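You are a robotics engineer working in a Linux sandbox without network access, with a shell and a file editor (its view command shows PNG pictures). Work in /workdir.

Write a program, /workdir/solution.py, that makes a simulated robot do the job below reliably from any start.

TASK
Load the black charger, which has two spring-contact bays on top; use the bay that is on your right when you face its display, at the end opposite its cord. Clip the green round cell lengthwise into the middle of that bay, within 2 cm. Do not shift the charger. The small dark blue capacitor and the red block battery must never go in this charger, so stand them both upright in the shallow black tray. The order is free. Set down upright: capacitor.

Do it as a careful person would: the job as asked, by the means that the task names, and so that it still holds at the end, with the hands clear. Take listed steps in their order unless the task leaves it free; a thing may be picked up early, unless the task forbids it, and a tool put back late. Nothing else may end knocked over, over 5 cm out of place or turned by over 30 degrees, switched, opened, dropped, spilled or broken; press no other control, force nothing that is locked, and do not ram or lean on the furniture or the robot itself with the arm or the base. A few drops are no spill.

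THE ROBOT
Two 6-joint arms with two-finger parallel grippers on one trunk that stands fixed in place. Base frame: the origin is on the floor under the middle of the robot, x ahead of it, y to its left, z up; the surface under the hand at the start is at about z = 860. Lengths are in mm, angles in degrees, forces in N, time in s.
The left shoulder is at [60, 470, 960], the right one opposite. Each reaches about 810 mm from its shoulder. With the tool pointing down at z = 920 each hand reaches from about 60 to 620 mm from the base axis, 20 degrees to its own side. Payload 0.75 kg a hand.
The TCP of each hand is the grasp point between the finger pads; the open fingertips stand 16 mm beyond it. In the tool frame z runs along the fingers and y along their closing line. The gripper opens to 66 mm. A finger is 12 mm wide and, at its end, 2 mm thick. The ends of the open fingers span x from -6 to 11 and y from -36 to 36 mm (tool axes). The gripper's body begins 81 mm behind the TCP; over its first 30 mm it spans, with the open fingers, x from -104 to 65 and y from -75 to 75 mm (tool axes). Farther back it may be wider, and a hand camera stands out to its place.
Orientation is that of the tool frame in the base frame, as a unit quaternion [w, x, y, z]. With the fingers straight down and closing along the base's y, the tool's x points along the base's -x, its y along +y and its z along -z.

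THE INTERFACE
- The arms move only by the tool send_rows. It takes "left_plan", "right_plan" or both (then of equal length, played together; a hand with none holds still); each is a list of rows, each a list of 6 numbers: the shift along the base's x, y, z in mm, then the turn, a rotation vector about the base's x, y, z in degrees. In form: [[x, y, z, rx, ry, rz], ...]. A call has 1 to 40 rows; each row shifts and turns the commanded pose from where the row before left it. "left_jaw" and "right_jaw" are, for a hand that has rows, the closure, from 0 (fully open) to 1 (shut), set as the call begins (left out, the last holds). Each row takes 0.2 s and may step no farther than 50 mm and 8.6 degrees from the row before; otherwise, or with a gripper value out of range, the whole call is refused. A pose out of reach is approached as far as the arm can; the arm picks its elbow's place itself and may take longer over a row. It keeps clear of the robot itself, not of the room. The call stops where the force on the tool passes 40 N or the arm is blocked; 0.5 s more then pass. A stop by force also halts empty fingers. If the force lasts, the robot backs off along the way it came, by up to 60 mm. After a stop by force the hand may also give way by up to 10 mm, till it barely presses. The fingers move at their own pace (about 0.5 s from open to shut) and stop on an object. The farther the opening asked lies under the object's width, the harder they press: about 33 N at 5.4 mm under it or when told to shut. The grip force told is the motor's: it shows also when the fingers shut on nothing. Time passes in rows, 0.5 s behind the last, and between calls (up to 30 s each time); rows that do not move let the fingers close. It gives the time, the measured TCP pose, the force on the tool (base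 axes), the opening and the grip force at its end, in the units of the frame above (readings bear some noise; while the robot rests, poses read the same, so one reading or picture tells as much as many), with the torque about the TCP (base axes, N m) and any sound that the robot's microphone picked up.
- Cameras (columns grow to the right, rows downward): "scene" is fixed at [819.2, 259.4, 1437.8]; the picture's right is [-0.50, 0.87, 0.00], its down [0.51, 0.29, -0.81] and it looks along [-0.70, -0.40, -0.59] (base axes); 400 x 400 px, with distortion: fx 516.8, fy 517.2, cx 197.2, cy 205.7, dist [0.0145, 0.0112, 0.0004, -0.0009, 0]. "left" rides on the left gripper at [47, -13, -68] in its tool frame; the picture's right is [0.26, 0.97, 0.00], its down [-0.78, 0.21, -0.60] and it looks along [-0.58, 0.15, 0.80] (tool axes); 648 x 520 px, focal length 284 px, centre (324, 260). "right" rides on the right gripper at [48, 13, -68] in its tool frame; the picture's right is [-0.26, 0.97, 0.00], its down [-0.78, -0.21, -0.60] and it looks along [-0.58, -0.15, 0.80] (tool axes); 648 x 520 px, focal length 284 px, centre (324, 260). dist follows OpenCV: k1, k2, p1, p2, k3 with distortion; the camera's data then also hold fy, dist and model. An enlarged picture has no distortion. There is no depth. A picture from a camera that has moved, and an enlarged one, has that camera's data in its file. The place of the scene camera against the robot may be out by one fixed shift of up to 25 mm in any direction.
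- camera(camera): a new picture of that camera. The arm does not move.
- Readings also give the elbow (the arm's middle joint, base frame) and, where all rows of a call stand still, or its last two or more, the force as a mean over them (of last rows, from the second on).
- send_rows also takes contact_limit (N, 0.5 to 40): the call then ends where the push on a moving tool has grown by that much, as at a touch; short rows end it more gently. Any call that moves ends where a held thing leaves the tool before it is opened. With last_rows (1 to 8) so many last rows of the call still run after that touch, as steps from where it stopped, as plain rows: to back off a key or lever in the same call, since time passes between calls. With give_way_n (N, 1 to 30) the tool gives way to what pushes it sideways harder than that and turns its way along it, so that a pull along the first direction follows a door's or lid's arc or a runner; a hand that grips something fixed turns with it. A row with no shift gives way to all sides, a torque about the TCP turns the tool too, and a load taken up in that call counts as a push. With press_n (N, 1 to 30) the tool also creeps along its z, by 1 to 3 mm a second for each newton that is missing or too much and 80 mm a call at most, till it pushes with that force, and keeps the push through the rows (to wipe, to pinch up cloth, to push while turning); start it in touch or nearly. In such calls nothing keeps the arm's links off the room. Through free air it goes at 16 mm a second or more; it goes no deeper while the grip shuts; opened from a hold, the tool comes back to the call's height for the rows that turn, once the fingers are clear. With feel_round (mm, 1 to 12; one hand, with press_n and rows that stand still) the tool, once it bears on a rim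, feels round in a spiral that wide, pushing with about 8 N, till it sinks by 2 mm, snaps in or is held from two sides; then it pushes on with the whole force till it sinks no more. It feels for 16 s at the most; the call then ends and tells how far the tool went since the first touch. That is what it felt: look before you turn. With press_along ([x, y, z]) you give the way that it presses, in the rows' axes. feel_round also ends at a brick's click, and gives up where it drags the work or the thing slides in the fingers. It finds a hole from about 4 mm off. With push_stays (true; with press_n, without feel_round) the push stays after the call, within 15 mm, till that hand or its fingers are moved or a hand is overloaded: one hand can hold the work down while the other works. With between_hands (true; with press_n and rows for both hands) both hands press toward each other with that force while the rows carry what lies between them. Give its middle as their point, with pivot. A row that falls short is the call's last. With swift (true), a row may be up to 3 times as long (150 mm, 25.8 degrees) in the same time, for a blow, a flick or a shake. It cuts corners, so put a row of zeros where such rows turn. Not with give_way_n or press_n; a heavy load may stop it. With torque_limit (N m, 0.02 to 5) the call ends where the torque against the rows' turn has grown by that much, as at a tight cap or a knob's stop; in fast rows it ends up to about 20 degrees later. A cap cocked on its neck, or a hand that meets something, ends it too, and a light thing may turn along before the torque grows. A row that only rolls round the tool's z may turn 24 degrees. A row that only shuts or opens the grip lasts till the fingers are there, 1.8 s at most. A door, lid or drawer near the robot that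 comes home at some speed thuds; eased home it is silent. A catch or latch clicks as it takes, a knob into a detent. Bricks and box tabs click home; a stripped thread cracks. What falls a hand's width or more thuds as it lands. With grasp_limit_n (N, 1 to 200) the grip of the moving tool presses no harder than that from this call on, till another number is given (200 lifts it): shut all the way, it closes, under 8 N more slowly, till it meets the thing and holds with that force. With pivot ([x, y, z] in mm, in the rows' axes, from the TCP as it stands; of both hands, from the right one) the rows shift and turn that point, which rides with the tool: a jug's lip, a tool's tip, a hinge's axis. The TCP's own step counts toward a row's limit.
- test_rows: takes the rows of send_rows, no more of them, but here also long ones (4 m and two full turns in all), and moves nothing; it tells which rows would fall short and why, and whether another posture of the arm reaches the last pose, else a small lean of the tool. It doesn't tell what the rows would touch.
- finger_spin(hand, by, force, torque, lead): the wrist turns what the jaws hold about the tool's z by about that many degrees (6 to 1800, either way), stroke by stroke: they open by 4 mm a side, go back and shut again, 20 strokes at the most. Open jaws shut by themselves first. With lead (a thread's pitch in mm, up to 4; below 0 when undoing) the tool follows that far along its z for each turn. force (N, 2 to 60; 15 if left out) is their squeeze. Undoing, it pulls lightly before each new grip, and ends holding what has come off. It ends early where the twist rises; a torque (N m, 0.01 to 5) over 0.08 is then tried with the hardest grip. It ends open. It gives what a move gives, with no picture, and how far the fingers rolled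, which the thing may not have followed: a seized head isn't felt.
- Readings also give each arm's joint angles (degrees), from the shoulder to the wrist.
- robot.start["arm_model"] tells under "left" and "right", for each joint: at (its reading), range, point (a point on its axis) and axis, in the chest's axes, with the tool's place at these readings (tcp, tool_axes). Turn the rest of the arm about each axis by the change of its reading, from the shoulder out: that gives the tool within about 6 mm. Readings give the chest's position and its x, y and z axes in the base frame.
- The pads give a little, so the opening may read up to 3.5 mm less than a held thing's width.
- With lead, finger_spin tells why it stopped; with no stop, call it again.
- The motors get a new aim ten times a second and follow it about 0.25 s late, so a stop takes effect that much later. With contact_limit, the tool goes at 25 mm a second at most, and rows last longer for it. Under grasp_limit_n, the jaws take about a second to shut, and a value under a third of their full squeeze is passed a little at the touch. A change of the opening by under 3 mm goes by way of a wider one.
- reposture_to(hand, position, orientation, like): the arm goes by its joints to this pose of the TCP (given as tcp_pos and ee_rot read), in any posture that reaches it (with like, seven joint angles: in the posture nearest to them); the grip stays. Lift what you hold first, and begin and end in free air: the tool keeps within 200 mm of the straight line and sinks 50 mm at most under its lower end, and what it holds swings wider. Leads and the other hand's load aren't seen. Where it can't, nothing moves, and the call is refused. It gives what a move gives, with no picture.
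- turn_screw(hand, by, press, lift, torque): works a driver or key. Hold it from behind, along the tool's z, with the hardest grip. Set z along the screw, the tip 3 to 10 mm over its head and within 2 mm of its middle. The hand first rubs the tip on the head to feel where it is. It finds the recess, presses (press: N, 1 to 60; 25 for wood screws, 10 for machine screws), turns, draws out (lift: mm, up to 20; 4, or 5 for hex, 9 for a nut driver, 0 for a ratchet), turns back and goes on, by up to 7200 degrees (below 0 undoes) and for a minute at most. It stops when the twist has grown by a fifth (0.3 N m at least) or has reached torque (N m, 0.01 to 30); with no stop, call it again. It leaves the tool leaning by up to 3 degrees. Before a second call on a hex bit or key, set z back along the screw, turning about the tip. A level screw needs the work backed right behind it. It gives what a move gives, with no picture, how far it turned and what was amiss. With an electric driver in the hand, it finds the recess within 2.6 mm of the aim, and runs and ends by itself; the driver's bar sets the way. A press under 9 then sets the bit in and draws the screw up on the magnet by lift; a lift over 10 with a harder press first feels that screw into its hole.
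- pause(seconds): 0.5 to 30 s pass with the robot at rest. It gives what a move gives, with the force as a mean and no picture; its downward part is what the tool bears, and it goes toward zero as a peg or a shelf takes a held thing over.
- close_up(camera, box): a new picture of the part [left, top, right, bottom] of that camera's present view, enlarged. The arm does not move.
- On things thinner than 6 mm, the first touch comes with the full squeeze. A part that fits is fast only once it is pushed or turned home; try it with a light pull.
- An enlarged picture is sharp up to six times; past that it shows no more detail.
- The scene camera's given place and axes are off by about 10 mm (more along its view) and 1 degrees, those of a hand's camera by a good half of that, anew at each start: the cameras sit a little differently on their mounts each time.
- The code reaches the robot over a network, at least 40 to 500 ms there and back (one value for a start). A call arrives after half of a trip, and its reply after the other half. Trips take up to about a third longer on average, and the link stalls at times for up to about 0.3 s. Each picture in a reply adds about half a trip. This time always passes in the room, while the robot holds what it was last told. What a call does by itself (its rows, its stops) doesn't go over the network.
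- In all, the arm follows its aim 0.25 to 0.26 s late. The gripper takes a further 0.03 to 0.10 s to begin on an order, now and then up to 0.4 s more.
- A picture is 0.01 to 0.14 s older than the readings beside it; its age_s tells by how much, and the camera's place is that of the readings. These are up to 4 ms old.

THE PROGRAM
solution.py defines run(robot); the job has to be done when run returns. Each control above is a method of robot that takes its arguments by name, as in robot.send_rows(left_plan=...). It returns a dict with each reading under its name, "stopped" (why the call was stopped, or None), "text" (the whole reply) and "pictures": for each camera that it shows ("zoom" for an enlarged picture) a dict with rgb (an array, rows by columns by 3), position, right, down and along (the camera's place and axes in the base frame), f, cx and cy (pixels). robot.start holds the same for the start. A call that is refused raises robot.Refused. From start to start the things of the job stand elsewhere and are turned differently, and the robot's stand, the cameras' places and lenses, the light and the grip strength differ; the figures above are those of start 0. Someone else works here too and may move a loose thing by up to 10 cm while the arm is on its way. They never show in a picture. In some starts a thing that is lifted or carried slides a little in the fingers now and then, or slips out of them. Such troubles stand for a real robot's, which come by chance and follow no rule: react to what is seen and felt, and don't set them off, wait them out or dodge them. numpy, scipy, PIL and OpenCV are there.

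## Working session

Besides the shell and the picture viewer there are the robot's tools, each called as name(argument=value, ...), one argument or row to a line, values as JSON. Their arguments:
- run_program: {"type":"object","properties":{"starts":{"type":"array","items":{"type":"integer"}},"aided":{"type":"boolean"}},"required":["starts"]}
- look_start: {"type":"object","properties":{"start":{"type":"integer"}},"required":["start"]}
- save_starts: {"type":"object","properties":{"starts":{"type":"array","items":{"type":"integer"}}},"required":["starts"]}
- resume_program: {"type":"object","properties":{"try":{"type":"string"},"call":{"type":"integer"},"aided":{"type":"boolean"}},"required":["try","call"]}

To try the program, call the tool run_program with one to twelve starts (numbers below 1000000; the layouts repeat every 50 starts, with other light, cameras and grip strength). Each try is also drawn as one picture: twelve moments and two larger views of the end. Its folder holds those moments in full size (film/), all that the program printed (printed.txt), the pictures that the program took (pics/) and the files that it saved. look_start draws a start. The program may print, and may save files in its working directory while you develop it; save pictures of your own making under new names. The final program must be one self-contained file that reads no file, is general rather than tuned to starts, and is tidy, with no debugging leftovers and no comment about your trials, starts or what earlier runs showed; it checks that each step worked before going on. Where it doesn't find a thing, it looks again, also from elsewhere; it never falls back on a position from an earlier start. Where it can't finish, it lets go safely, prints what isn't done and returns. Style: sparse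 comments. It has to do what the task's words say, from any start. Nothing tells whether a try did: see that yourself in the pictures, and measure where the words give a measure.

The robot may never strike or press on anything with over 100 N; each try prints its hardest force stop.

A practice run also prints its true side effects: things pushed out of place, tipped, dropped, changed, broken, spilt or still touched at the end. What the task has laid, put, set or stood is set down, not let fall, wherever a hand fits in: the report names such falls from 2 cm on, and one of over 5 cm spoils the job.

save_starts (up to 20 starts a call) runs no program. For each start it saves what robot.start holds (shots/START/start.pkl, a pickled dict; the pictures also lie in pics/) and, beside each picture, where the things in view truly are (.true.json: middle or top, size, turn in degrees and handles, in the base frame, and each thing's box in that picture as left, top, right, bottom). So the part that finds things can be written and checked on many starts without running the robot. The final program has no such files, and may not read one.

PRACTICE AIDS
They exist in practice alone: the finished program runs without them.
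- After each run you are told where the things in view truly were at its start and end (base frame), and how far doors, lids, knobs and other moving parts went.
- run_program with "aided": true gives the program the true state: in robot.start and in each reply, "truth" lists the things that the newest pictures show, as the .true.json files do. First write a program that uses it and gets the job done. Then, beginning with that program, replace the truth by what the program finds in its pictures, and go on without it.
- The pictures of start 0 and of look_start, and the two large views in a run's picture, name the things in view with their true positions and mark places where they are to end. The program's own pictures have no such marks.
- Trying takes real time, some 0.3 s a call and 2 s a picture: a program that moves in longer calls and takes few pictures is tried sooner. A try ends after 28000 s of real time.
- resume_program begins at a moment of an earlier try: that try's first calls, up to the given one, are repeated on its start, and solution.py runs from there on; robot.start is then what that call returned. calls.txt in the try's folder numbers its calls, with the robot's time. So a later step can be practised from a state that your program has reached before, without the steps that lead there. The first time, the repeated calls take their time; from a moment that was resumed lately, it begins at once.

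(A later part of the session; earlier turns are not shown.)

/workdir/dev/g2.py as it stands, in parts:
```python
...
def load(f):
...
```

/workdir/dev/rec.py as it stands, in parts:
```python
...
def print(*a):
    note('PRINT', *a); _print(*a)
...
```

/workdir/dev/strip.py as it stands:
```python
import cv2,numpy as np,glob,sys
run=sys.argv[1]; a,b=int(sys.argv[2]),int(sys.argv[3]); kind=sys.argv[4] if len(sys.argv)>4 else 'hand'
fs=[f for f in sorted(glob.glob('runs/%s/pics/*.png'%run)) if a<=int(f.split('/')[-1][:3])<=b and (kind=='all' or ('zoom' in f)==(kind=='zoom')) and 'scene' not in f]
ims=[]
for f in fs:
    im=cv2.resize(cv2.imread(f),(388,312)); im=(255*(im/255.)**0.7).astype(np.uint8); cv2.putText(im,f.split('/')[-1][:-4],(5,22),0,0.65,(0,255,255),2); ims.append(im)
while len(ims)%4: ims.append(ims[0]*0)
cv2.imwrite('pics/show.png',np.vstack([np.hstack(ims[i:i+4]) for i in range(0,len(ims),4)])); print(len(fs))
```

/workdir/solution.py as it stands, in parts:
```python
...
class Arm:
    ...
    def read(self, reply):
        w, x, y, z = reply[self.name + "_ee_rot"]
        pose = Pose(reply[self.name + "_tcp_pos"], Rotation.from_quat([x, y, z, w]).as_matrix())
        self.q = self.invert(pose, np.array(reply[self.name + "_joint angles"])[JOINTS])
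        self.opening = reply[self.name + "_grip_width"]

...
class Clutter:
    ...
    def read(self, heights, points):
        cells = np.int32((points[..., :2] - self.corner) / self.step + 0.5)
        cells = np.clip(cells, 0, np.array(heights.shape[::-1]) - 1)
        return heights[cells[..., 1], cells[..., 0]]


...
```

```bash
cd /workdir; cat dev/p1.py; cat dev/p2.py; cat runs/04[0-9]_*/notes.txt runs/051*/notes.txt | grep '^learn' | grep tray | awk '{s=$6; c=$7; ok=($0 ~ /True/); b=int(s*20)/20; n[b" "ok]++} END{for(k in n) print k, n[k]}' | sort
```

```text
import glob,re,sys,numpy as np
num=lambda s:np.array(re.findall(r'-?\d+\.?\d*',s),float)
for d in sorted(sum([glob.glob('runs/%s_*'%a) for a in sys.argv[1:]],[])):
    L=open(d+'/notes.txt').read().splitlines(); P=[]; out=[]
    for l in L:
        if l.startswith('PRESS'): out.append(l.split()[2][0]+' '+' '.join(l.split()[-5:-2])+' s'+l.split()[-1])
        if l.startswith('LAY'): out.append('LAY%s'%num(l.split('model')[1].split('true')[0]))
        if l.startswith('push'): b=re.findall(r'\[(.*?)\]',l); P.append((num(b[0]),num(b[1]),num(b[3])))
        if 'CHARGER' in l: (P if P else out).append('C(%d,%d)'%tuple(num(l.split('CHARGER')[1])[:2]))
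        if l.startswith('HOME'):
            h=num(re.findall(r'\[(.*?)\]',l)[0]); s=''
            for p in P:
                if isinstance(p,str): s+=' '+p; continue
                e=p[1]-h; s+=' %d:%.0f,%.0f,%.1f/%d'%(-p[0][2],e[0],e[1]*np.sign(p[0][1]),e[2],p[2][2]-20)
            out.append('{'+s+' }'); P=[]
    print(d[5:],*out)
import glob,re,sys,numpy as np
num=lambda s:np.array(re.findall(r'-?\d+\.?\d*',s),float)
rows=[]
for d in sorted(sum([glob.glob('runs/%s_*'%a) for a in sys.argv[1:]],[])):
    try: L=open(d+'/notes.txt').read().splitlines()
    except Exception: continue
    cur=None
    for l in L:
        if l.startswith('LAY'):
            b=re.findall(r'\[(.*?)\]',l); cur=dict(run=d[5:],m=num(b[0]),t=num(b[1]),ev='',first=None,n=0); rows.append(cur)
        if cur is None: continue
        if l.startswith('PRESS'): cur['ev']+=' |'
        if l.startswith('push'):
            b=re.findall(r'\[(.*?)\]',l); f=num(b[0]); cur['f']=f
            if cur['first'] is None: cur['first']='plus' if f[1]<0 else 'minus'
        if l.startswith('HOME'): cur['ev']+=' %s%d%s'%('P' if cur['f'][1]<0 else 'M',-cur['f'][2],'' if 'True' in l else 'x')
        if l.startswith('PLAN'): cur=None
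rows.sort(key=lambda r:r['m'][2])
for r in rows:
    if r['first']=='plus' or 'x' in r['ev'] or not r['ev']: print(r['run'],r['m'],r['t'],r['first'],r['ev'])
z=np.array([r['m'][2] for r in rows]); print(len(rows),np.percentile(z,[0,10,25,50,75,90,100]))
0.7 1 3
0.75 1 1
0.8 1 11
0.85 1 20
0.9 0 1
0.9 1 14
0.95 1 35
1 0 2
1 1 151
```

```bash
cd /workdir; python3 dev/strip.py 050_start92312 200 300 hand; cat runs/050_start92312/printed.txt; ls runs/050_start92312/film
```

```text
20
Done: the battery in the tray
Done: the capacitor in the tray
Done: the cell in the charger
00_0s.png
01_24s.png
02_45s.png
03_57s.png
04_71s.png
05_96s.png
06_125s.png
07_152s.png
08_194s.png
09_228s.png
10_284s.png
11_345s.png
```

View /workdir/pics/show.png

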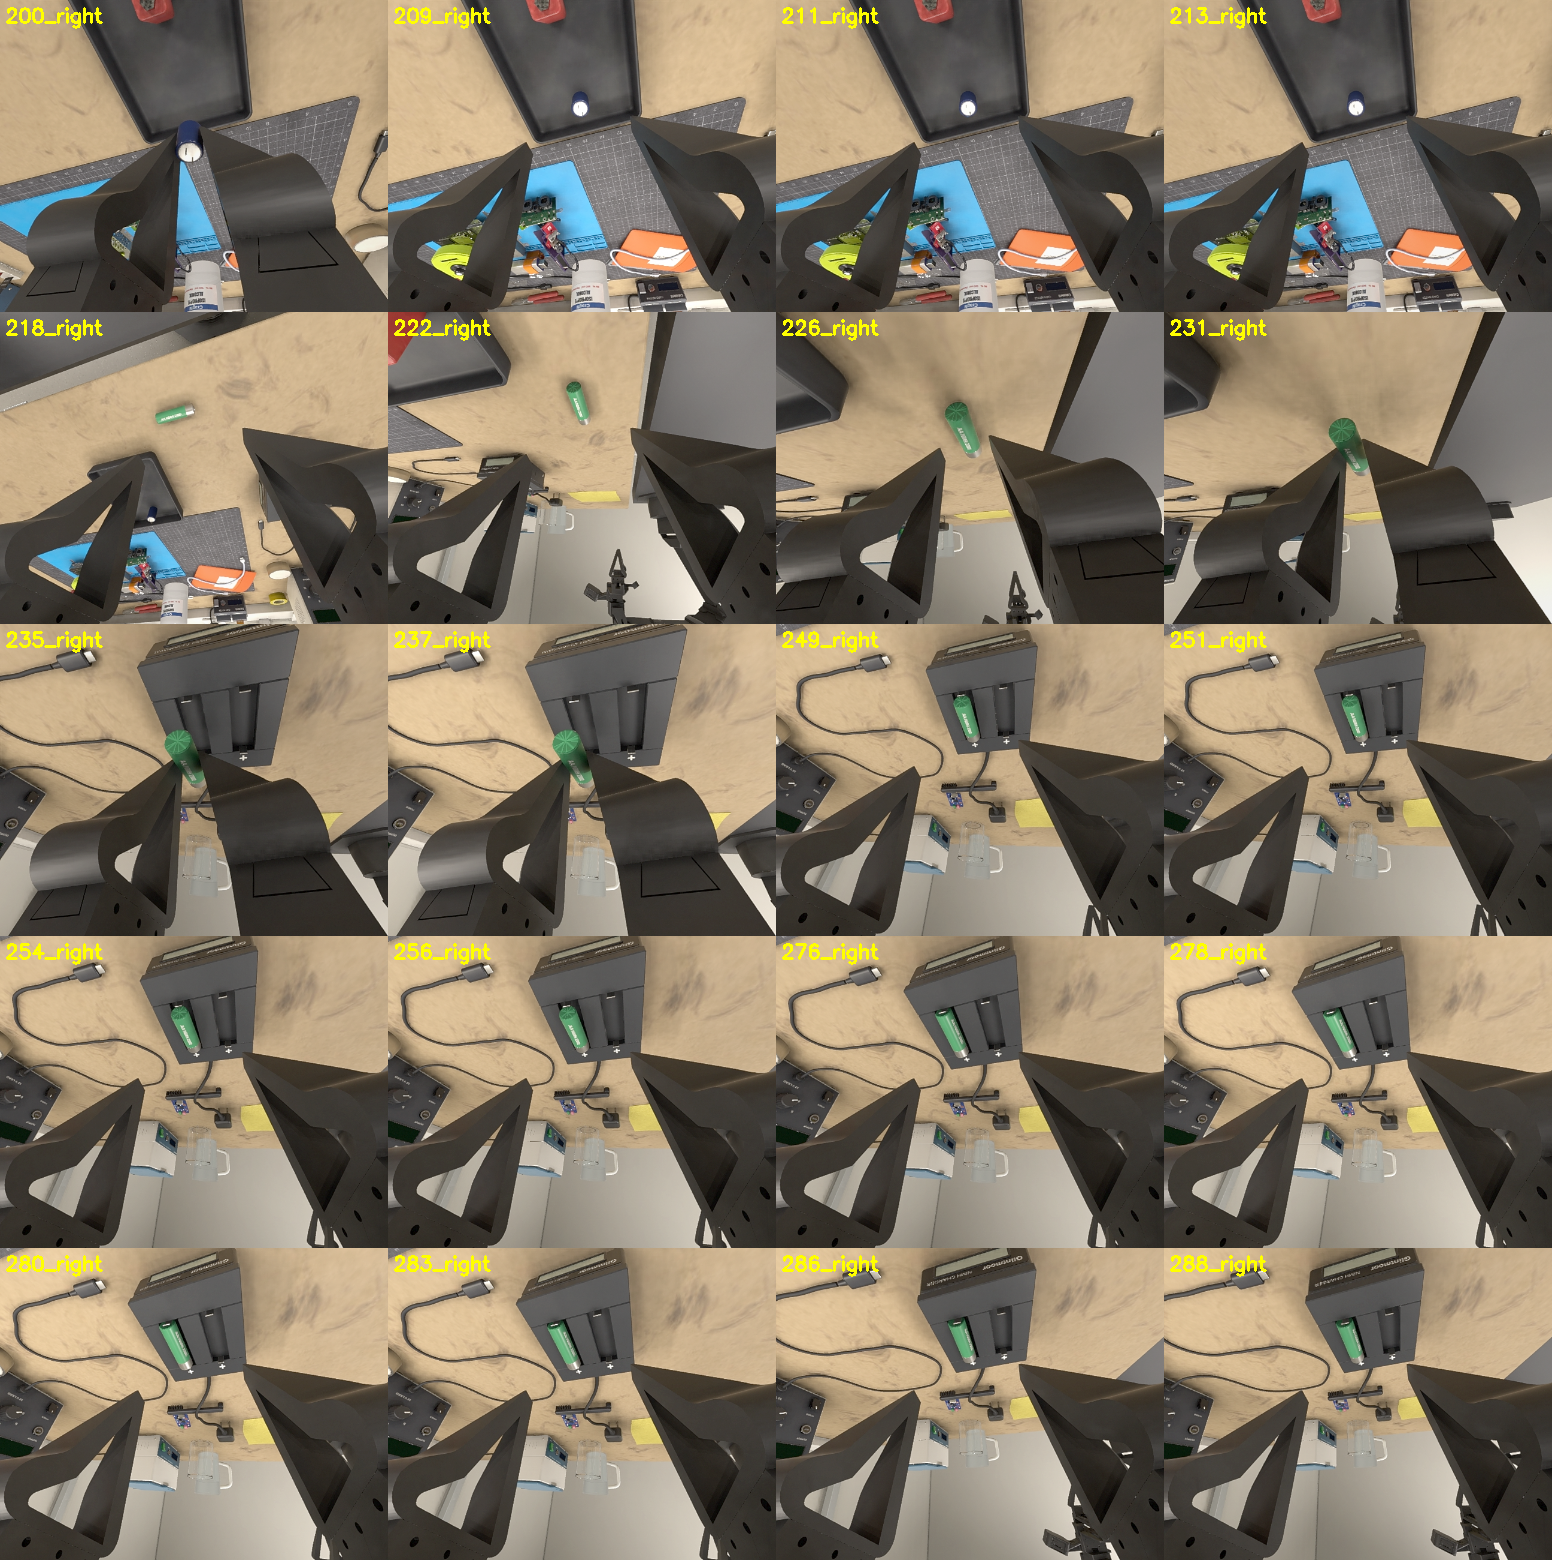

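```bash
cd /workdir; for r in 040 041 042 043 044 045 046 047 048 051; do echo $r $(ls -d runs/${r}_* | wc -l) $(cat runs/${r}_*/notes.txt 2>/dev/null | grep -c '^PRESS') $(cat runs/${r}_*/solution.py | grep -m1 'push=force') $(cat runs/${r}_*/notes.txt 2>/dev/null| grep -c 'true \[ *nan'); done; cat > dev/p5.py <<'E'
import glob,re,sys,numpy as np
num=lambda s:np.array(re.findall(r'-?\d+\.?\d*',s),float)
rows=[]
for d in sorted(sum([glob.glob('runs/%s_*'%a) for a in sys.argv[1:]],[])):
    try: L=open(d+'/notes.txt').read().splitlines()
    except Exception: continue
    if any('true [nan' in l or 'true [ nan' in l for l in L if l.startswith('push')): continue
    cur=None; C=None
    import pickle
    R=pickle.load(open(d+'/rec.pkl','rb'))
    def ch(n):
        c=None
        for r in R:
            if r['n']<=n and 'cell charger' in r['truth']: c=r['truth']['cell charger']
        return None if c is None else np.r_[c['centre'][:2],c['yaw']]
    for i,l in enumerate(L):
        if l.startswith('PRESS'):
            n=int(l.split()[1]); ends=[int(x.split()[1]) for x in L[i:] if x.startswith(('ARRIVED','not yet'))]
            if not ends or ch(n) is None: continue
            j=[k for k in range(i,len(L)) if L[k].startswith(('ARRIVED','not yet'))][0]
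            F=[num(re.findall(r'\[(.*?)\]',x)[0])[2] for x in L[i:j] if x.startswith('push')]
            w=l.split(); rows.append((w[2],int(w[-4][1:]),int(w[-3][1:]),int(w[-1]),int(w[-5][1:]),ch(ends[0])-ch(n),min(F or [0]),d[5:]))
import collections
for hand in ('left','right'):
    r=[x for x in rows if x[0]==hand]
    print(hand,len(r))
    for x in sorted(r,key=lambda x:-np.hypot(*x[5][:2]))[:14]: print('  ',x)
    g=collections.defaultdict(list)
    for x in r: g[(round(x[1]/10)*10,np.sign(x[4]))].append(np.hypot(*x[5][:2]))
    for k in sorted(g): print(k,len(g[k]),np.round(np.mean(g[k]),1),np.round(np.max(g[k]),1))
E
python3 dev/p5.py 040 041 042 043 044 045 046 047 048 051
```

```text
040 10 0 arm.play(path[-1:] dev pics runs shots solution.py src start0 2, push=force dev pics runs shots solution.py src start0 (0.25 dev pics runs shots solution.py src start0 inward - Z), aimed=path[-2]) 0
041 2 4 arm.play(path[-1:] dev pics runs shots solution.py src start0 2, push=force dev pics runs shots solution.py src start0 (0.25 dev pics runs shots solution.py src start0 inward - Z), aimed=path[-2]) 0
042 12 15 arm.play(path[-1:] dev pics runs shots solution.py src start0 2, push=force dev pics runs shots solution.py src start0 (0.25 dev pics runs shots solution.py src start0 inward - Z), aimed=path[-2]) 0
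043 12 0 arm.play(path[-1:] dev pics runs shots solution.py src start0 2, push=force dev pics runs shots solution.py src start0 (0.25 dev pics runs shots solution.py src start0 inward - Z), aimed=path[-2]) 0
044 2 2 arm.play(path[-1:] dev pics runs shots solution.py src start0 2, push=force dev pics runs shots solution.py src start0 (0.25 dev pics runs shots solution.py src start0 inward - Z), aimed=path[-2]) 0
045 12 0 arm.play(path[-1:] dev pics runs shots solution.py src start0 2, push=force dev pics runs shots solution.py src start0 (0.25 dev pics runs shots solution.py src start0 inward - Z), aimed=path[-2]) 0
046 12 0 arm.play(path[-1:] dev pics runs shots solution.py src start0 2, push=force dev pics runs shots solution.py src start0 (0.25 dev pics runs shots solution.py src start0 inward - Z), aimed=path[-2]) 0
047 5 6 arm.play(path[-1:] dev pics runs shots solution.py src start0 2, push=force dev pics runs shots solution.py src start0 (0.25 dev pics runs shots solution.py src start0 inward - Z), aimed=path[-2]) 0
048 6 7 arm.play(path[-1:] dev pics runs shots solution.py src start0 2, push=force dev pics runs shots solution.py src start0 (0.25 dev pics runs shots solution.py src start0 inward - Z), aimed=path[-2]) 0
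051 4 3 arm.play(path[-1:] dev pics runs shots solution.py src start0 2, push=force dev pics runs shots solution.py src start0 (0.25 dev pics runs shots solution.py src start0 inward - Z), aimed=path[-2]) 0Traceback (most recent call last):
  File "/workdir/dev/p5.py", line 18, in <module>
    n=int(l.split()[1]); ends=[int(x.split()[1]) for x in L[i:] if x.startswith(('ARRIVED','not yet'))]
                               ~~~^^^^^^^^^^^^^^
ValueError: invalid literal for int() with base 10: 'yet'
```

```bash
cd /workdir; sed -i "s/int(x.split()\[1\]) for x in L\[i:\]/int(x.replace('not yet','no').split()[1]) for x in L[i:]/" dev/p5.py; set -f; for r in $(seq -w 030 039); do set +f; n=$(cat runs/${r}_*/notes.txt 2>/dev/null | grep -c '^PRESS'); s=$(cat runs/${r}_*/solution.py | grep -m1 'push=force' | tr -d ' '); echo "$r $n $s"; done; python3 dev/p5.py 036 037 038 039 040 041 042 043 044 045 046 047 048 051
```

```text
030 12 arm.play(path[-1:]*2,push=force*(0.25*inward-Z),aimed=path[-2])
031 13 arm.play(path[-1:]*2,push=force*(0.25*inward-Z),aimed=path[-2])
032 0 arm.play(path[-1:]*2,push=force*(0.25*inward-Z),aimed=path[-2])
033 0 arm.play(path[-1:]*2,push=force*(0.25*inward-Z),aimed=path[-2])
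034 13 arm.play(path[-1:]*2,push=force*(0.25*inward-Z),aimed=path[-2])
035 0 arm.play(path[-1:]*2,push=force*(0.25*inward-Z),aimed=path[-2])
036 0 arm.play(path[-1:]*2,push=force*(0.25*inward-Z),aimed=path[-2])
037 2 arm.play(path[-1:]*2,push=force*(0.25*inward-Z),aimed=path[-2])
038 14 arm.play(path[-1:]*2,push=force*(0.25*inward-Z),aimed=path[-2])
039 14 arm.play(path[-1:]*2,push=force*(0.25*inward-Z),aimed=path[-2])
left 55
   ('left', -20, 0, 546, -89, array([3., 0., 0.]), np.float64(-7.0), '038_start31202')
   ('left', -10, 0, 547, -90, array([ 0., -2., -1.]), np.float64(-13.0), '047_start80039')
   ('left', -29, 4, 550, -93, array([1., 0., 0.]), np.float64(-7.0), '038_start31101')
   ('left', -20, 0, 547, -89, array([-1.,  0.,  0.]), np.float64(-4.0), '038_start31202')
   ('left', -20, 0, 548, -88, array([0., 1., 0.]), np.float64(-7.0), '038_start31708')
   ('left', 29, -4, 552, 86, array([-1.,  0.,  1.]), np.float64(-4.0), '041_start146')
   ('left', 0, 0, 554, -89, array([ 0., -1.,  0.]), np.float64(-16.0), '042_start33224')
   ('left', 9, 0, 538, 90, array([ 0., -1.,  0.]), np.float64(-4.0), '042_start34037')
   ('left', 9, 0, 536, 91, array([-1.,  0., -1.]), np.float64(-7.0), '047_start80010')
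   ('left', 9, 0, 536, 91, array([1., 0., 0.]), np.float64(-7.0), '051_start92210')
   ('left', -20, 0, 547, -88, array([0., 0., 0.]), np.float64(-4.0), '037_start22014')
   ('left', 19, 0, 546, 91, array([0., 0., 0.]), np.float64(-4.0), '038_start31000')
   ('left', -29, 4, 544, -91, array([0., 0., 0.]), np.float64(-4.0), '038_start31304')
   ('left', -10, 0, 536, -88, array([0., 0., 0.]), np.float64(-7.0), '038_start31607')
(-30, np.int64(-1)) 6 0.2 1.0
(-20, np.int64(-1)) 13 0.4 3.0
(-10, np.int64(-1)) 15 0.1 2.0
(0, np.int64(-1)) 2 0.5 1.0
(10, np.int64(1)) 5 0.6 1.0
(20, np.int64(1)) 8 0.0 0.0
(30, np.int64(1)) 5 0.2 1.0
(40, np.int64(1)) 1 0.0 0.0
right 12
   ('right', -19, -10, 551, 94, array([1., 0., 0.]), np.float64(-7.0), '051_start92312')
   ('right', -19, -10, 552, 94, array([ 0.,  0., -1.]), np.float64(-10.0), '037_start30021')
   ('right', -30, 0, 548, 90, array([0., 0., 0.]), np.float64(-4.0), '038_start31405')
   ('right', -30, 0, 548, 90, array([0., 0., 0.]), np.float64(-4.0), '038_start31405')
   ('right', -29, -4, 547, 92, array([0., 0., 0.]), np.float64(-4.0), '038_start31506')
   ('right', 19, 4, 560, -87, array([0., 0., 0.]), np.float64(-4.0), '039_start33835')
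   ('right', -29, -10, 563, 95, array([0., 0., 0.]), np.float64(-4.0), '042_start103')
   ('right', -29, -10, 563, 95, array([0., 0., 0.]), np.float64(-4.0), '042_start103')
   ('right', -39, -4, 552, 94, array([0., 0., 0.]), np.float64(-4.0), '042_start20003')
   ('right', -30, 0, 551, 90, array([0., 0., 0.]), np.float64(-4.0), '048_start80012')
   ('right', -30, 0, 551, 90, array([0., 0., 0.]), np.float64(-4.0), '048_start80012')
   ('right', -29, -4, 549, 93, array([0., 0., 0.]), np.float64(-4.0), '051_start92106')
(-40, np.int64(1)) 1 0.0 0.0
(-30, np.int64(1)) 8 0.0 0.0
(-20, np.int64(1)) 2 0.5 1.0
(20, np.int64(-1)) 1 0.0 0.0
```

```bash
cd /workdir; cat runs/050_start92312/calls.txt | awk 'NR>222 && NR<275{printf "%s:%s:%s ", $1,$2,substr($4,1,3)} END{print ""}'; ls runs/050_start92312/pics | grep png | sed -n '100,200p' | tr '\n' ' '; cat runs/050_start92312/pics/256_right.json | head -c 900; echo; cat runs/050_start92312/pics/276_right.json | head -c 900
```

```text
223:270.5:clo 224:271.9:sen 225:272.1:cam 226:272.5:clo 227:273.2:cam 228:273.5:clo 229:275.8:sen 230:276.8:sen 231:277.9:sen 232:279.1:sen 233:280.3:sen 234:281.6:sen 235:282.7:sen 236:283.9:sen 237:285.8:sen 238:287.6:sen 239:288.6:sen 240:289.5:sen 241:291.2:sen 242:292.4:sen 243:293.5:sen 244:295.2:sen 245:296.8:sen 246:297.0:cam 247:297.4:clo 248:298.1:cam 249:298.4:clo 250:298.9:cam 251:299.4:clo 252:300.0:cam 253:300.4:clo 254:302.4:sen 255:302.6:cam 256:303.0:clo 257:303.6:cam 258:303.9:clo 259:306.2:sen 260:307.1:sen 261:308.1:sen 262:309.8:sen 263:311.0:sen 264:312.1:sen 265:313.6:sen 266:315.4:sen 267:316.3:sen 268:318.0:sen 269:319.2:sen 270:320.4:sen 271:322.2:sen 272:323.9:sen 273:324.2:cam 274:324.6:clo 
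195_zoom.png 196_zoom.png 198_right.png 199_zoom.png 200_right.png 201_zoom.png 202_zoom.png 209_right.png 210_zoom.png 211_right.png 212_zoom.png 213_right.png 214_zoom.png 215_scene.png 216_zoom.png 218_right.png 219_zoom.png 222_right.png 223_zoom.png 224_zoom.png 226_right.png 227_zoom.png 231_right.png 232_zoom.png 235_right.png 236_zoom.png 237_right.png 238_zoom.png 249_right.png 250_zoom.png 251_right.png 252_zoom.png 254_right.png 255_zoom.png 256_right.png 257_zoom.png 276_right.png 277_zoom.png 278_right.png 279_zoom.png 280_right.png 282_zoom.png 283_right.png 284_zoom.png 286_right.png 287_zoom.png 288_right.png 289_zoom.png 305_right.png 306_zoom.png 307_right.png 308_zoom.png 309_right.png 310_zoom.png 311_right.png 312_zoom.png 315_right.png 316_zoom.png 317_right.png 318_zoom.png 319_right.png 320_zoom.png 321_right.png 322_zoom.png 324_right.png 325_zoom.png 326_right.png 327_zoom.png {"position": [412.6, -88.8, 1032.7], "right": [-0.9711, 0.2295, -0.0661], "down": [0.0628, 0.5126, 0.8563], "along": [0.2304, 0.8274, -0.5122], "f": 284.5, "cx": 324.0, "cy": 260.0, "age_s": 0.017}
{"position": [414.9, -89.0, 1028.4], "right": [-0.9693, 0.2388, -0.059], "down": [0.0739, 0.5114, 0.8561], "along": [0.2346, 0.8255, -0.5133], "f": 284.5, "cx": 324.0, "cy": 260.0, "age_s": 0.048}
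```

```bash
cd /workdir; cat > solution.py <<'E'
def run(robot):
    s = robot.start
    for k in ('right_tcp_pos', 'right_ee_rot', 'right_force', 'right_grip_width', 'right_joint angles'): print(k, s.get(k))
    r = robot.camera(camera='right')
    for t in r.get('truth', []) + robot.camera(camera='scene').get('truth', []):
        if t['name'] in ('cell charger', 'rechargeable cell'): print({k: v for k, v in t.items() if k != 'box'})
    robot.close_up(camera='right', box=[220, 120, 428, 290])
E
```

```text
(no output)
```

resume_program(
  try="050_start92312",
  call=232,
  aided=true,
)

```text
start 92312: the program ran to its end; ended at 280 s after 3 calls; force stops 0; side effects: cell is still touched; picture: runs/052_start92312/film.png
truly, at the start (base frame, mm): rechargeable cell middle [262.0, -145.0, 867.0], turned 0.0 degrees; right charger bay top [448.0, 0.0, 896.0], turned 0.0 degrees; capacitor middle [436.0, 112.0, 875.0], turned 14.0 degrees; antistatic tray top [380.0, -250.0, 863.0], turned 0.0 degrees; block battery middle [443.0, 302.0, 884.0], turned -24.0 degrees; antistatic tray middle [380.0, -250.0, 871.0], turned 0.0 degrees; left contact spring middle [413.0, -25.0, 903.0], slid to -0.0 (shut 0.0, open 3.0); cell charger middle [430.0, 0.0, 883.0], turned 0.0 degrees; cell charger cord middle [459.0, 154.0, 876.0]; cell charger plug middle [440.0, 250.0, 881.0], turned 0.0 degrees; supply lead plug middle [538.0, -50.0, 863.0], turned -90.0 degrees; antistatic brush middle [490.0, 170.0, 868.0], turned 0.0 degrees; cleaning cloth middle [318.0, 318.0, 861.0]; four-port controller board middle [576.0, -374.0, 882.0], turned -90.0 degrees; blue audio board middle [535.0, 232.0, 865.0], turned -98.0 degrees; fan push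 switch middle [630.0, -341.0, 903.0], slid to -0.0 (shut 0.0, open 3.0)
truly, at the end (base frame, mm): rechargeable cell middle [446.0, 1.0, 908.0], turned -1.0 degrees; right charger bay top [448.0, 0.0, 896.0], turned 0.0 degrees; capacitor middle [427.0, -249.0, 879.0], turned 13.0 degrees; antistatic tray top [380.0, -250.0, 863.0], turned 0.0 degrees; block battery middle [351.0, -250.0, 888.0], turned -1.0 degrees; right contact spring middle [448.0, -26.0, 903.0], slid to 0.2 (shut 0.0, open 3.0); left contact spring middle [413.0, -25.0, 903.0], slid to -0.0 (shut 0.0, open 3.0); cell charger middle [430.0, 0.0, 883.0], turned 0.0 degrees; supply lead plug middle [538.0, -50.0, 863.0], turned -90.0 degrees; cell charger cord middle [459.0, 154.0, 876.0]; antistatic brush middle [490.0, 170.0, 868.0], turned 0.0 degrees; supply lead middle [616.0, 49.0, 863.0]; cleaning cloth middle [318.0, 318.0, 861.0]; antistatic tray middle [380.0, -250.0, 871.0], turned 0.0 degrees; white lead plug middle [674.0, -105.0, 865.0], turned -177.0 degrees; cell charger plug middle [440.0, 250.0, 881.0], turned 0.0 degrees
truly, parts that move: left contact spring slides from 0 (shut) to 3 (open) mm: -0 at the start, -0 to -0 on the way, -0 at the end; fan push switch slides from 0 (shut) to 3 (open) mm: -0 at the start, -0 to -0 on the way, -0 at the end; ultrasonic bath power switch turns from -12 (shut) to 12 (open) degrees: -12 at the start, -12 to -12 on the way, -12 at the end; bath lid turns from 0 (shut) to 105 (open) degrees: -0 at the start, -0 to -0 on the way, -0 at the end; right contact spring slides from 0 (shut) to 3 (open) mm: 0.1 at the start, 0.1 to 0.2 on the way, 0.2 at the end
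right_tcp_pos [440.7, -11.1, 937.3]
right_ee_rot [-0.185, 0.707, -0.679, -0.073]
right_force [11.0, 9.7, 0.9]
right_grip_width 8.4
right_joint angles [47.8, 36.4, 0.0, 62.2, 8.7, 60.1, -47.4]
{'name': 'rechargeable cell', 'centre': [446.0, 1.0, 908.0], 'size': [14.0, 50.0, 14.0], 'yaw': -1.0, 'tilt': 14, 'foot_top_z': [895.0, 921.0]}
{'name': 'cell charger', 'centre': [430.0, 0.0, 883.0], 'size': [84.0, 96.0, 46.0], 'yaw': 0.0, 'tilt': 0, 'foot_top_z': [860.0, 906.0]}
{'name': 'rechargeable cell', 'centre': [446.0, 1.0, 908.0], 'size': [14.0, 50.0, 14.0], 'yaw': -1.0, 'tilt': 14, 'foot_top_z': [895.0, 921.0]}
{'name': 'cell charger', 'centre': [430.0, 0.0, 883.0], 'size': [84.0, 96.0, 46.0], 'yaw': 0.0, 'tilt': 0, 'foot_top_z': [860.0, 906.0]}
```

resume_program(
  try="050_start92312",
  call=233,
  aided=true,
)

```text
start 92312: the program ran to its end; ended at 281 s after 3 calls; force stops 0; side effects: cell is still touched; picture: runs/053_start92312/film.png
truly, at the start (base frame, mm): rechargeable cell middle [262.0, -145.0, 867.0], turned 0.0 degrees; right charger bay top [448.0, 0.0, 896.0], turned 0.0 degrees; capacitor middle [436.0, 112.0, 875.0], turned 14.0 degrees; antistatic tray top [380.0, -250.0, 863.0], turned 0.0 degrees; block battery middle [443.0, 302.0, 884.0], turned -24.0 degrees; antistatic tray middle [380.0, -250.0, 871.0], turned 0.0 degrees; left contact spring middle [413.0, -25.0, 903.0], slid to -0.0 (shut 0.0, open 3.0); cell charger middle [430.0, 0.0, 883.0], turned 0.0 degrees; cell charger cord middle [459.0, 154.0, 876.0]; cell charger plug middle [440.0, 250.0, 881.0], turned 0.0 degrees; supply lead plug middle [538.0, -50.0, 863.0], turned -90.0 degrees; antistatic brush middle [490.0, 170.0, 868.0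], turned 0.0 degrees; cleaning cloth middle [318.0, 318.0, 861.0]; four-port controller board middle [576.0, -374.0, 882.0], turned -90.0 degrees; blue audio board middle [535.0, 232.0, 865.0], turned -98.0 degrees; fan push switch middle [630.0, -341.0, 903.0], slid to -0.0 (shut 0.0, open 3.0)
truly, at the end (base frame, mm): rechargeable cell middle [445.0, 1.0, 908.0], turned -2.0 degrees; right charger bay top [448.0, 0.0, 896.0], turned 0.0 degrees; capacitor middle [427.0, -249.0, 879.0], turned 13.0 degrees; antistatic tray top [380.0, -250.0, 863.0], turned 0.0 degrees; block battery middle [351.0, -250.0, 888.0], turned -1.0 degrees; right contact spring middle [448.0, -26.0, 903.0], slid to 0.5 (shut 0.0, open 3.0); left contact spring middle [413.0, -25.0, 903.0], slid to -0.0 (shut 0.0, open 3.0); cell charger middle [430.0, 0.0, 883.0], turned 0.0 degrees; supply lead plug middle [538.0, -50.0, 863.0], turned -90.0 degrees; cell charger cord middle [459.0, 154.0, 876.0]; antistatic brush middle [490.0, 170.0, 868.0], turned 0.0 degrees; supply lead middle [616.0, 49.0, 863.0]; cleaning cloth middle [318.0, 318.0, 861.0]; antistatic tray middle [380.0, -250.0, 871.0], turned 0.0 degrees; white lead plug middle [674.0, -105.0, 865.0], turned -177.0 degrees; cell charger plug middle [440.0, 250.0, 881.0], turned 0.0 degrees
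truly, parts that move: left contact spring slides from 0 (shut) to 3 (open) mm: -0 at the start, -0 to -0 on the way, -0 at the end; fan push switch slides from 0 (shut) to 3 (open) mm: -0 at the start, -0 to -0 on the way, -0 at the end; right contact spring slides from 0 (shut) to 3 (open) mm: 0.1 at the start, 0.1 to 0.5 on the way, 0.5 at the end
right_tcp_pos [439.2, -11.2, 936.7]
right_ee_rot [-0.182, 0.709, -0.678, -0.072]
right_force [4.0, 2.0, -0.2]
right_grip_width 8.4
right_joint angles [47.9, 36.4, 0.0, 62.2, 8.7, 60.3, -47.5]
{'name': 'rechargeable cell', 'centre': [445.0, 1.0, 908.0], 'size': [14.0, 50.0, 14.0], 'yaw': -2.0, 'tilt': 16, 'foot_top_z': [895.0, 921.0]}
{'name': 'cell charger', 'centre': [430.0, 0.0, 883.0], 'size': [84.0, 96.0, 46.0], 'yaw': 0.0, 'tilt': 0, 'foot_top_z': [860.0, 906.0]}
{'name': 'rechargeable cell', 'centre': [445.0, 1.0, 908.0], 'size': [14.0, 50.0, 14.0], 'yaw': -2.0, 'tilt': 16, 'foot_top_z': [895.0, 921.0]}
{'name': 'cell charger', 'centre': [430.0, 0.0, 883.0], 'size': [84.0, 96.0, 46.0], 'yaw': 0.0, 'tilt': 0, 'foot_top_z': [860.0, 906.0]}
```

resume_program(
  try="050_start92312",
  call=235,
  aided=true,
)

```text
start 92312: the program ran to its end; ended at 284 s after 3 calls; force stops 0; side effects: charger is still touched; cell is still touched; picture: runs/054_start92312/film.png
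truly, at the start (base frame, mm): rechargeable cell middle [262.0, -145.0, 867.0], turned 0.0 degrees; right charger bay top [448.0, 0.0, 896.0], turned 0.0 degrees; capacitor middle [436.0, 112.0, 875.0], turned 14.0 degrees; antistatic tray top [380.0, -250.0, 863.0], turned 0.0 degrees; block battery middle [443.0, 302.0, 884.0], turned -24.0 degrees; antistatic tray middle [380.0, -250.0, 871.0], turned 0.0 degrees; left contact spring middle [413.0, -25.0, 903.0], slid to -0.0 (shut 0.0, open 3.0); cell charger middle [430.0, 0.0, 883.0], turned 0.0 degrees; cell charger cord middle [459.0, 154.0, 876.0]; cell charger plug middle [440.0, 250.0, 881.0], turned 0.0 degrees; supply lead plug middle [538.0, -50.0, 863.0], turned -90.0 degrees; antistatic brush middle [490.0, 170.0, 868.0], turned 0.0 degrees; cleaning cloth middle [318.0, 318.0, 861.0]; four-port controller board middle [576.0, -374.0, 882.0], turned -90.0 degrees; blue audio board middle [535.0, 232.0, 865.0], turned -98.0 degrees; fan push switch middle [630.0, -341.0, 903.0], slid to -0.0 (shut 0.0, open 3.0)
truly, at the end (base frame, mm): rechargeable cell middle [450.0, 1.0, 903.0], turned 0.0 degrees; right charger bay top [448.0, 0.0, 896.0], turned 0.0 degrees; capacitor middle [427.0, -249.0, 879.0], turned 13.0 degrees; antistatic tray top [380.0, -250.0, 863.0], turned 0.0 degrees; block battery middle [351.0, -250.0, 888.0], turned -1.0 degrees; right contact spring middle [448.0, -26.0, 903.0], slid to 1.2 (shut 0.0, open 3.0); left contact spring middle [413.0, -25.0, 903.0], slid to -0.0 (shut 0.0, open 3.0); cell charger middle [430.0, 0.0, 883.0], turned 0.0 degrees; supply lead plug middle [538.0, -50.0, 863.0], turned -90.0 degrees; cell charger cord middle [459.0, 154.0, 877.0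]; antistatic brush middle [490.0, 170.0, 868.0], turned 0.0 degrees; supply lead middle [616.0, 49.0, 863.0]; cleaning cloth middle [318.0, 318.0, 861.0]; antistatic tray middle [380.0, -250.0, 871.0], turned 0.0 degrees; cell charger plug middle [440.0, 250.0, 881.0], turned 0.0 degrees; white lead plug middle [674.0, -105.0, 865.0], turned -177.0 degrees
truly, parts that move: left contact spring slides from 0 (shut) to 3 (open) mm: -0 at the start, -0 to -0 on the way, -0 at the end; fan push switch slides from 0 (shut) to 3 (open) mm: -0 at the start, -0 to -0 on the way, -0 at the end; right contact spring slides from 0 (shut) to 3 (open) mm: 0.1 at the start, 0.1 to 1.7 on the way, 1.2 at the end
right_tcp_pos [433.8, -10.4, 923.3]
right_ee_rot [-0.171, 0.71, -0.679, -0.074]
right_force [3.2, -0.8, 18.8]
right_grip_width 8.1
right_joint angles [48.3, 37.1, 0.0, 63.3, 8.8, 59.8, -47.4]
{'name': 'rechargeable cell', 'centre': [449.0, 1.0, 903.0], 'size': [14.0, 50.0, 14.0], 'yaw': 0.0, 'tilt': 34, 'foot_top_z': [893.0, 912.0]}
{'name': 'cell charger', 'centre': [430.0, 0.0, 883.0], 'size': [84.0, 96.0, 46.0], 'yaw': 0.0, 'tilt': 0, 'foot_top_z': [860.0, 906.0]}
{'name': 'rechargeable cell', 'centre': [449.0, 1.0, 903.0], 'size': [14.0, 50.0, 14.0], 'yaw': 0.0, 'tilt': 34, 'foot_top_z': [893.0, 912.0]}
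{'name': 'cell charger', 'centre': [430.0, 0.0, 883.0], 'size': [84.0, 96.0, 46.0], 'yaw': 0.0, 'tilt': 0, 'foot_top_z': [860.0, 906.0]}
```

resume_program(
  try="050_start92312",
  call=237,
  aided=true,
)

```text
start 92312: the program ran to its end; ended at 287 s after 3 calls; force stops 0; side effects: none; picture: runs/055_start92312/film.png
truly, at the start (base frame, mm): rechargeable cell middle [262.0, -145.0, 867.0], turned 0.0 degrees; right charger bay top [448.0, 0.0, 896.0], turned 0.0 degrees; capacitor middle [436.0, 112.0, 875.0], turned 14.0 degrees; antistatic tray top [380.0, -250.0, 863.0], turned 0.0 degrees; block battery middle [443.0, 302.0, 884.0], turned -24.0 degrees; antistatic tray middle [380.0, -250.0, 871.0], turned 0.0 degrees; left contact spring middle [413.0, -25.0, 903.0], slid to -0.0 (shut 0.0, open 3.0); cell charger middle [430.0, 0.0, 883.0], turned 0.0 degrees; cell charger cord middle [459.0, 154.0, 876.0]; cell charger plug middle [440.0, 250.0, 881.0], turned 0.0 degrees; supply lead plug middle [538.0, -50.0, 863.0], turned -90.0 degrees; antistatic brush middle [490.0, 170.0, 868.0], turned 0.0 degrees; cleaning cloth middle [318.0, 318.0, 861.0]; four-port controller board middle [576.0, -374.0, 882.0], turned -90.0 degrees; blue audio board middle [535.0, 232.0, 865.0], turned -98.0 degrees; fan push switch middle [630.0, -341.0, 903.0], slid to -0.0 (shut 0.0, open 3.0)
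truly, at the end (base frame, mm): rechargeable cell middle [457.0, 1.0, 903.0], turned 3.0 degrees; right charger bay top [456.0, 1.0, 896.0], turned 3.0 degrees; capacitor middle [427.0, -249.0, 879.0], turned 13.0 degrees; antistatic tray top [380.0, -250.0, 863.0], turned 0.0 degrees; block battery middle [351.0, -250.0, 888.0], turned -1.0 degrees; right contact spring middle [457.0, -26.0, 903.0], slid to 1.1 (shut 0.0, open 3.0); left contact spring middle [422.0, -26.0, 903.0], slid to -0.0 (shut 0.0, open 3.0); cell charger middle [438.0, 0.0, 883.0], turned 3.0 degrees; supply lead plug middle [538.0, -50.0, 863.0], turned -90.0 degrees; cell charger cord middle [460.0, 155.0, 877.0]; supply lead middle [616.0, 49.0, 863.0]; antistatic brush middle [490.0, 171.0, 868.0], turned -1.0 degrees; cleaning cloth middle [318.0, 318.0, 861.0]; antistatic tray middle [380.0, -250.0, 871.0], turned 0.0 degrees; white lead plug middle [674.0, -105.0, 865.0], turned -177.0 degrees; cell charger plug middle [440.0, 251.0, 881.0], turned 0.0 degrees
truly, parts that move: left contact spring slides from 0 (shut) to 3 (open) mm: -0 at the start, -0 to -0 on the way, -0 at the end; fan push switch slides from 0 (shut) to 3 (open) mm: -0 at the start, -0 to -0 on the way, -0 at the end; right contact spring slides from 0 (shut) to 3 (open) mm: 0.1 at the start, 0.1 to 1.7 on the way, 1.1 at the end
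right_tcp_pos [442.7, -9.2, 954.8]
right_ee_rot [-0.191, 0.705, -0.679, -0.072]
right_force [2.5, 2.0, -7.4]
right_grip_width 15.3
right_joint angles [47.8, 36.0, 0.0, 59.8, 8.4, 62.1, -46.8]
{'name': 'rechargeable cell', 'centre': [457.0, 1.0, 903.0], 'size': [14.0, 50.0, 14.0], 'yaw': 3.0, 'tilt': 32, 'foot_top_z': [893.0, 912.0]}
{'name': 'cell charger', 'centre': [438.0, 0.0, 883.0], 'size': [84.0, 96.0, 46.0], 'yaw': 3.0, 'tilt': 0, 'foot_top_z': [860.0, 906.0]}
{'name': 'rechargeable cell', 'centre': [457.0, 1.0, 903.0], 'size': [14.0, 50.0, 14.0], 'yaw': 3.0, 'tilt': 32, 'foot_top_z': [893.0, 912.0]}
{'name': 'cell charger', 'centre': [438.0, 0.0, 883.0], 'size': [84.0, 96.0, 46.0], 'yaw': 3.0, 'tilt': 0, 'foot_top_z': [860.0, 906.0]}
```

```bash
cd /workdir; cat dev/ed.py; cat runs/0[34][0-9]_*/notes.txt runs/051*/notes.txt | grep '^learn' | grep charger | awk '{s=$6; c=$7; ok=($0 ~ /True/); b=int(s*20)/20; n[b" "ok]++} END{for(k in n) print k, n[k]}' | sort; cat runs/0[34][0-9]_*/notes.txt runs/051*/notes.txt | grep '^learn' | grep tray | awk '{s=$6; c=$7; ok=($0 ~ /True/); b=int(s*20)/20; n[b" "ok]++} END{for(k in n) print k, n[k]}' | sort; grep -n "moved\|fake" dev/e1[0-9].py dev/f[0-9].py | head -20
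```

```text
def sub(f,a,b):
    import glob
    f=f if '/' in f else glob.glob('src/%s*'%f)[0]
    s=open(f).read(); assert s.count(a)==1,(f,a,s.count(a)); open(f,'w').write(s.replace(a,b))
def between(f,a,b,new):
    import glob
    f=f if '/' in f else glob.glob('src/%s*'%f)[0]
    s=open(f).read(); i=s.index(a); j=len(s) if b is None else s.index(b,i); open(f,'w').write(s[:i]+new+s[j:])
0.65 1 2
0.7 1 3
0.75 1 25
0.8 1 37
0.85 1 88
0.9 0 11
0.9 1 258
0.95 0 8
0.95 1 431
1 1 159
0.7 0 2
0.7 1 19
0.75 1 25
0.8 1 45
0.85 0 2
0.85 1 87
0.9 0 1
0.9 1 88
0.95 1 167
1 0 2
1 1 562
dev/e10.py:5:        g=goal.moved(Z*min(h,arm.tip.p[2]-goal.p[2]-0.8)); arm.move(g,speed=30); note('low',arm.robot.n,arm.tip.step_to(goal))
dev/e10.py:11:        tip=tip.moved([0,DY,8.5-rise]); lower(arm,tip)
dev/e10.py:16:        goal=Pose(room.charger.seated.p+[0,-15,5.75]-corner,tip.R); arm.move(goal.moved(Z*20),**arm.jaw(8)); lower(arm,goal,(12,7,0)); keep(arm,'touch')
dev/e10.py:21:        arm.move(arm.tip.moved(Z*12),speed=40); keep(arm,'up')
dev/e12.py:33:            shift = turn(Z * r.uniform(0, 360)) @ X * r.uniform(30, 100); t.pose = t.pose.moved(shift, Z * r.uniform(-40, 40)); note('FOOL', t.name, shift)
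dev/e12.py:36:            b = room.things[0]; b.pose = b.pose.moved(shift)
```

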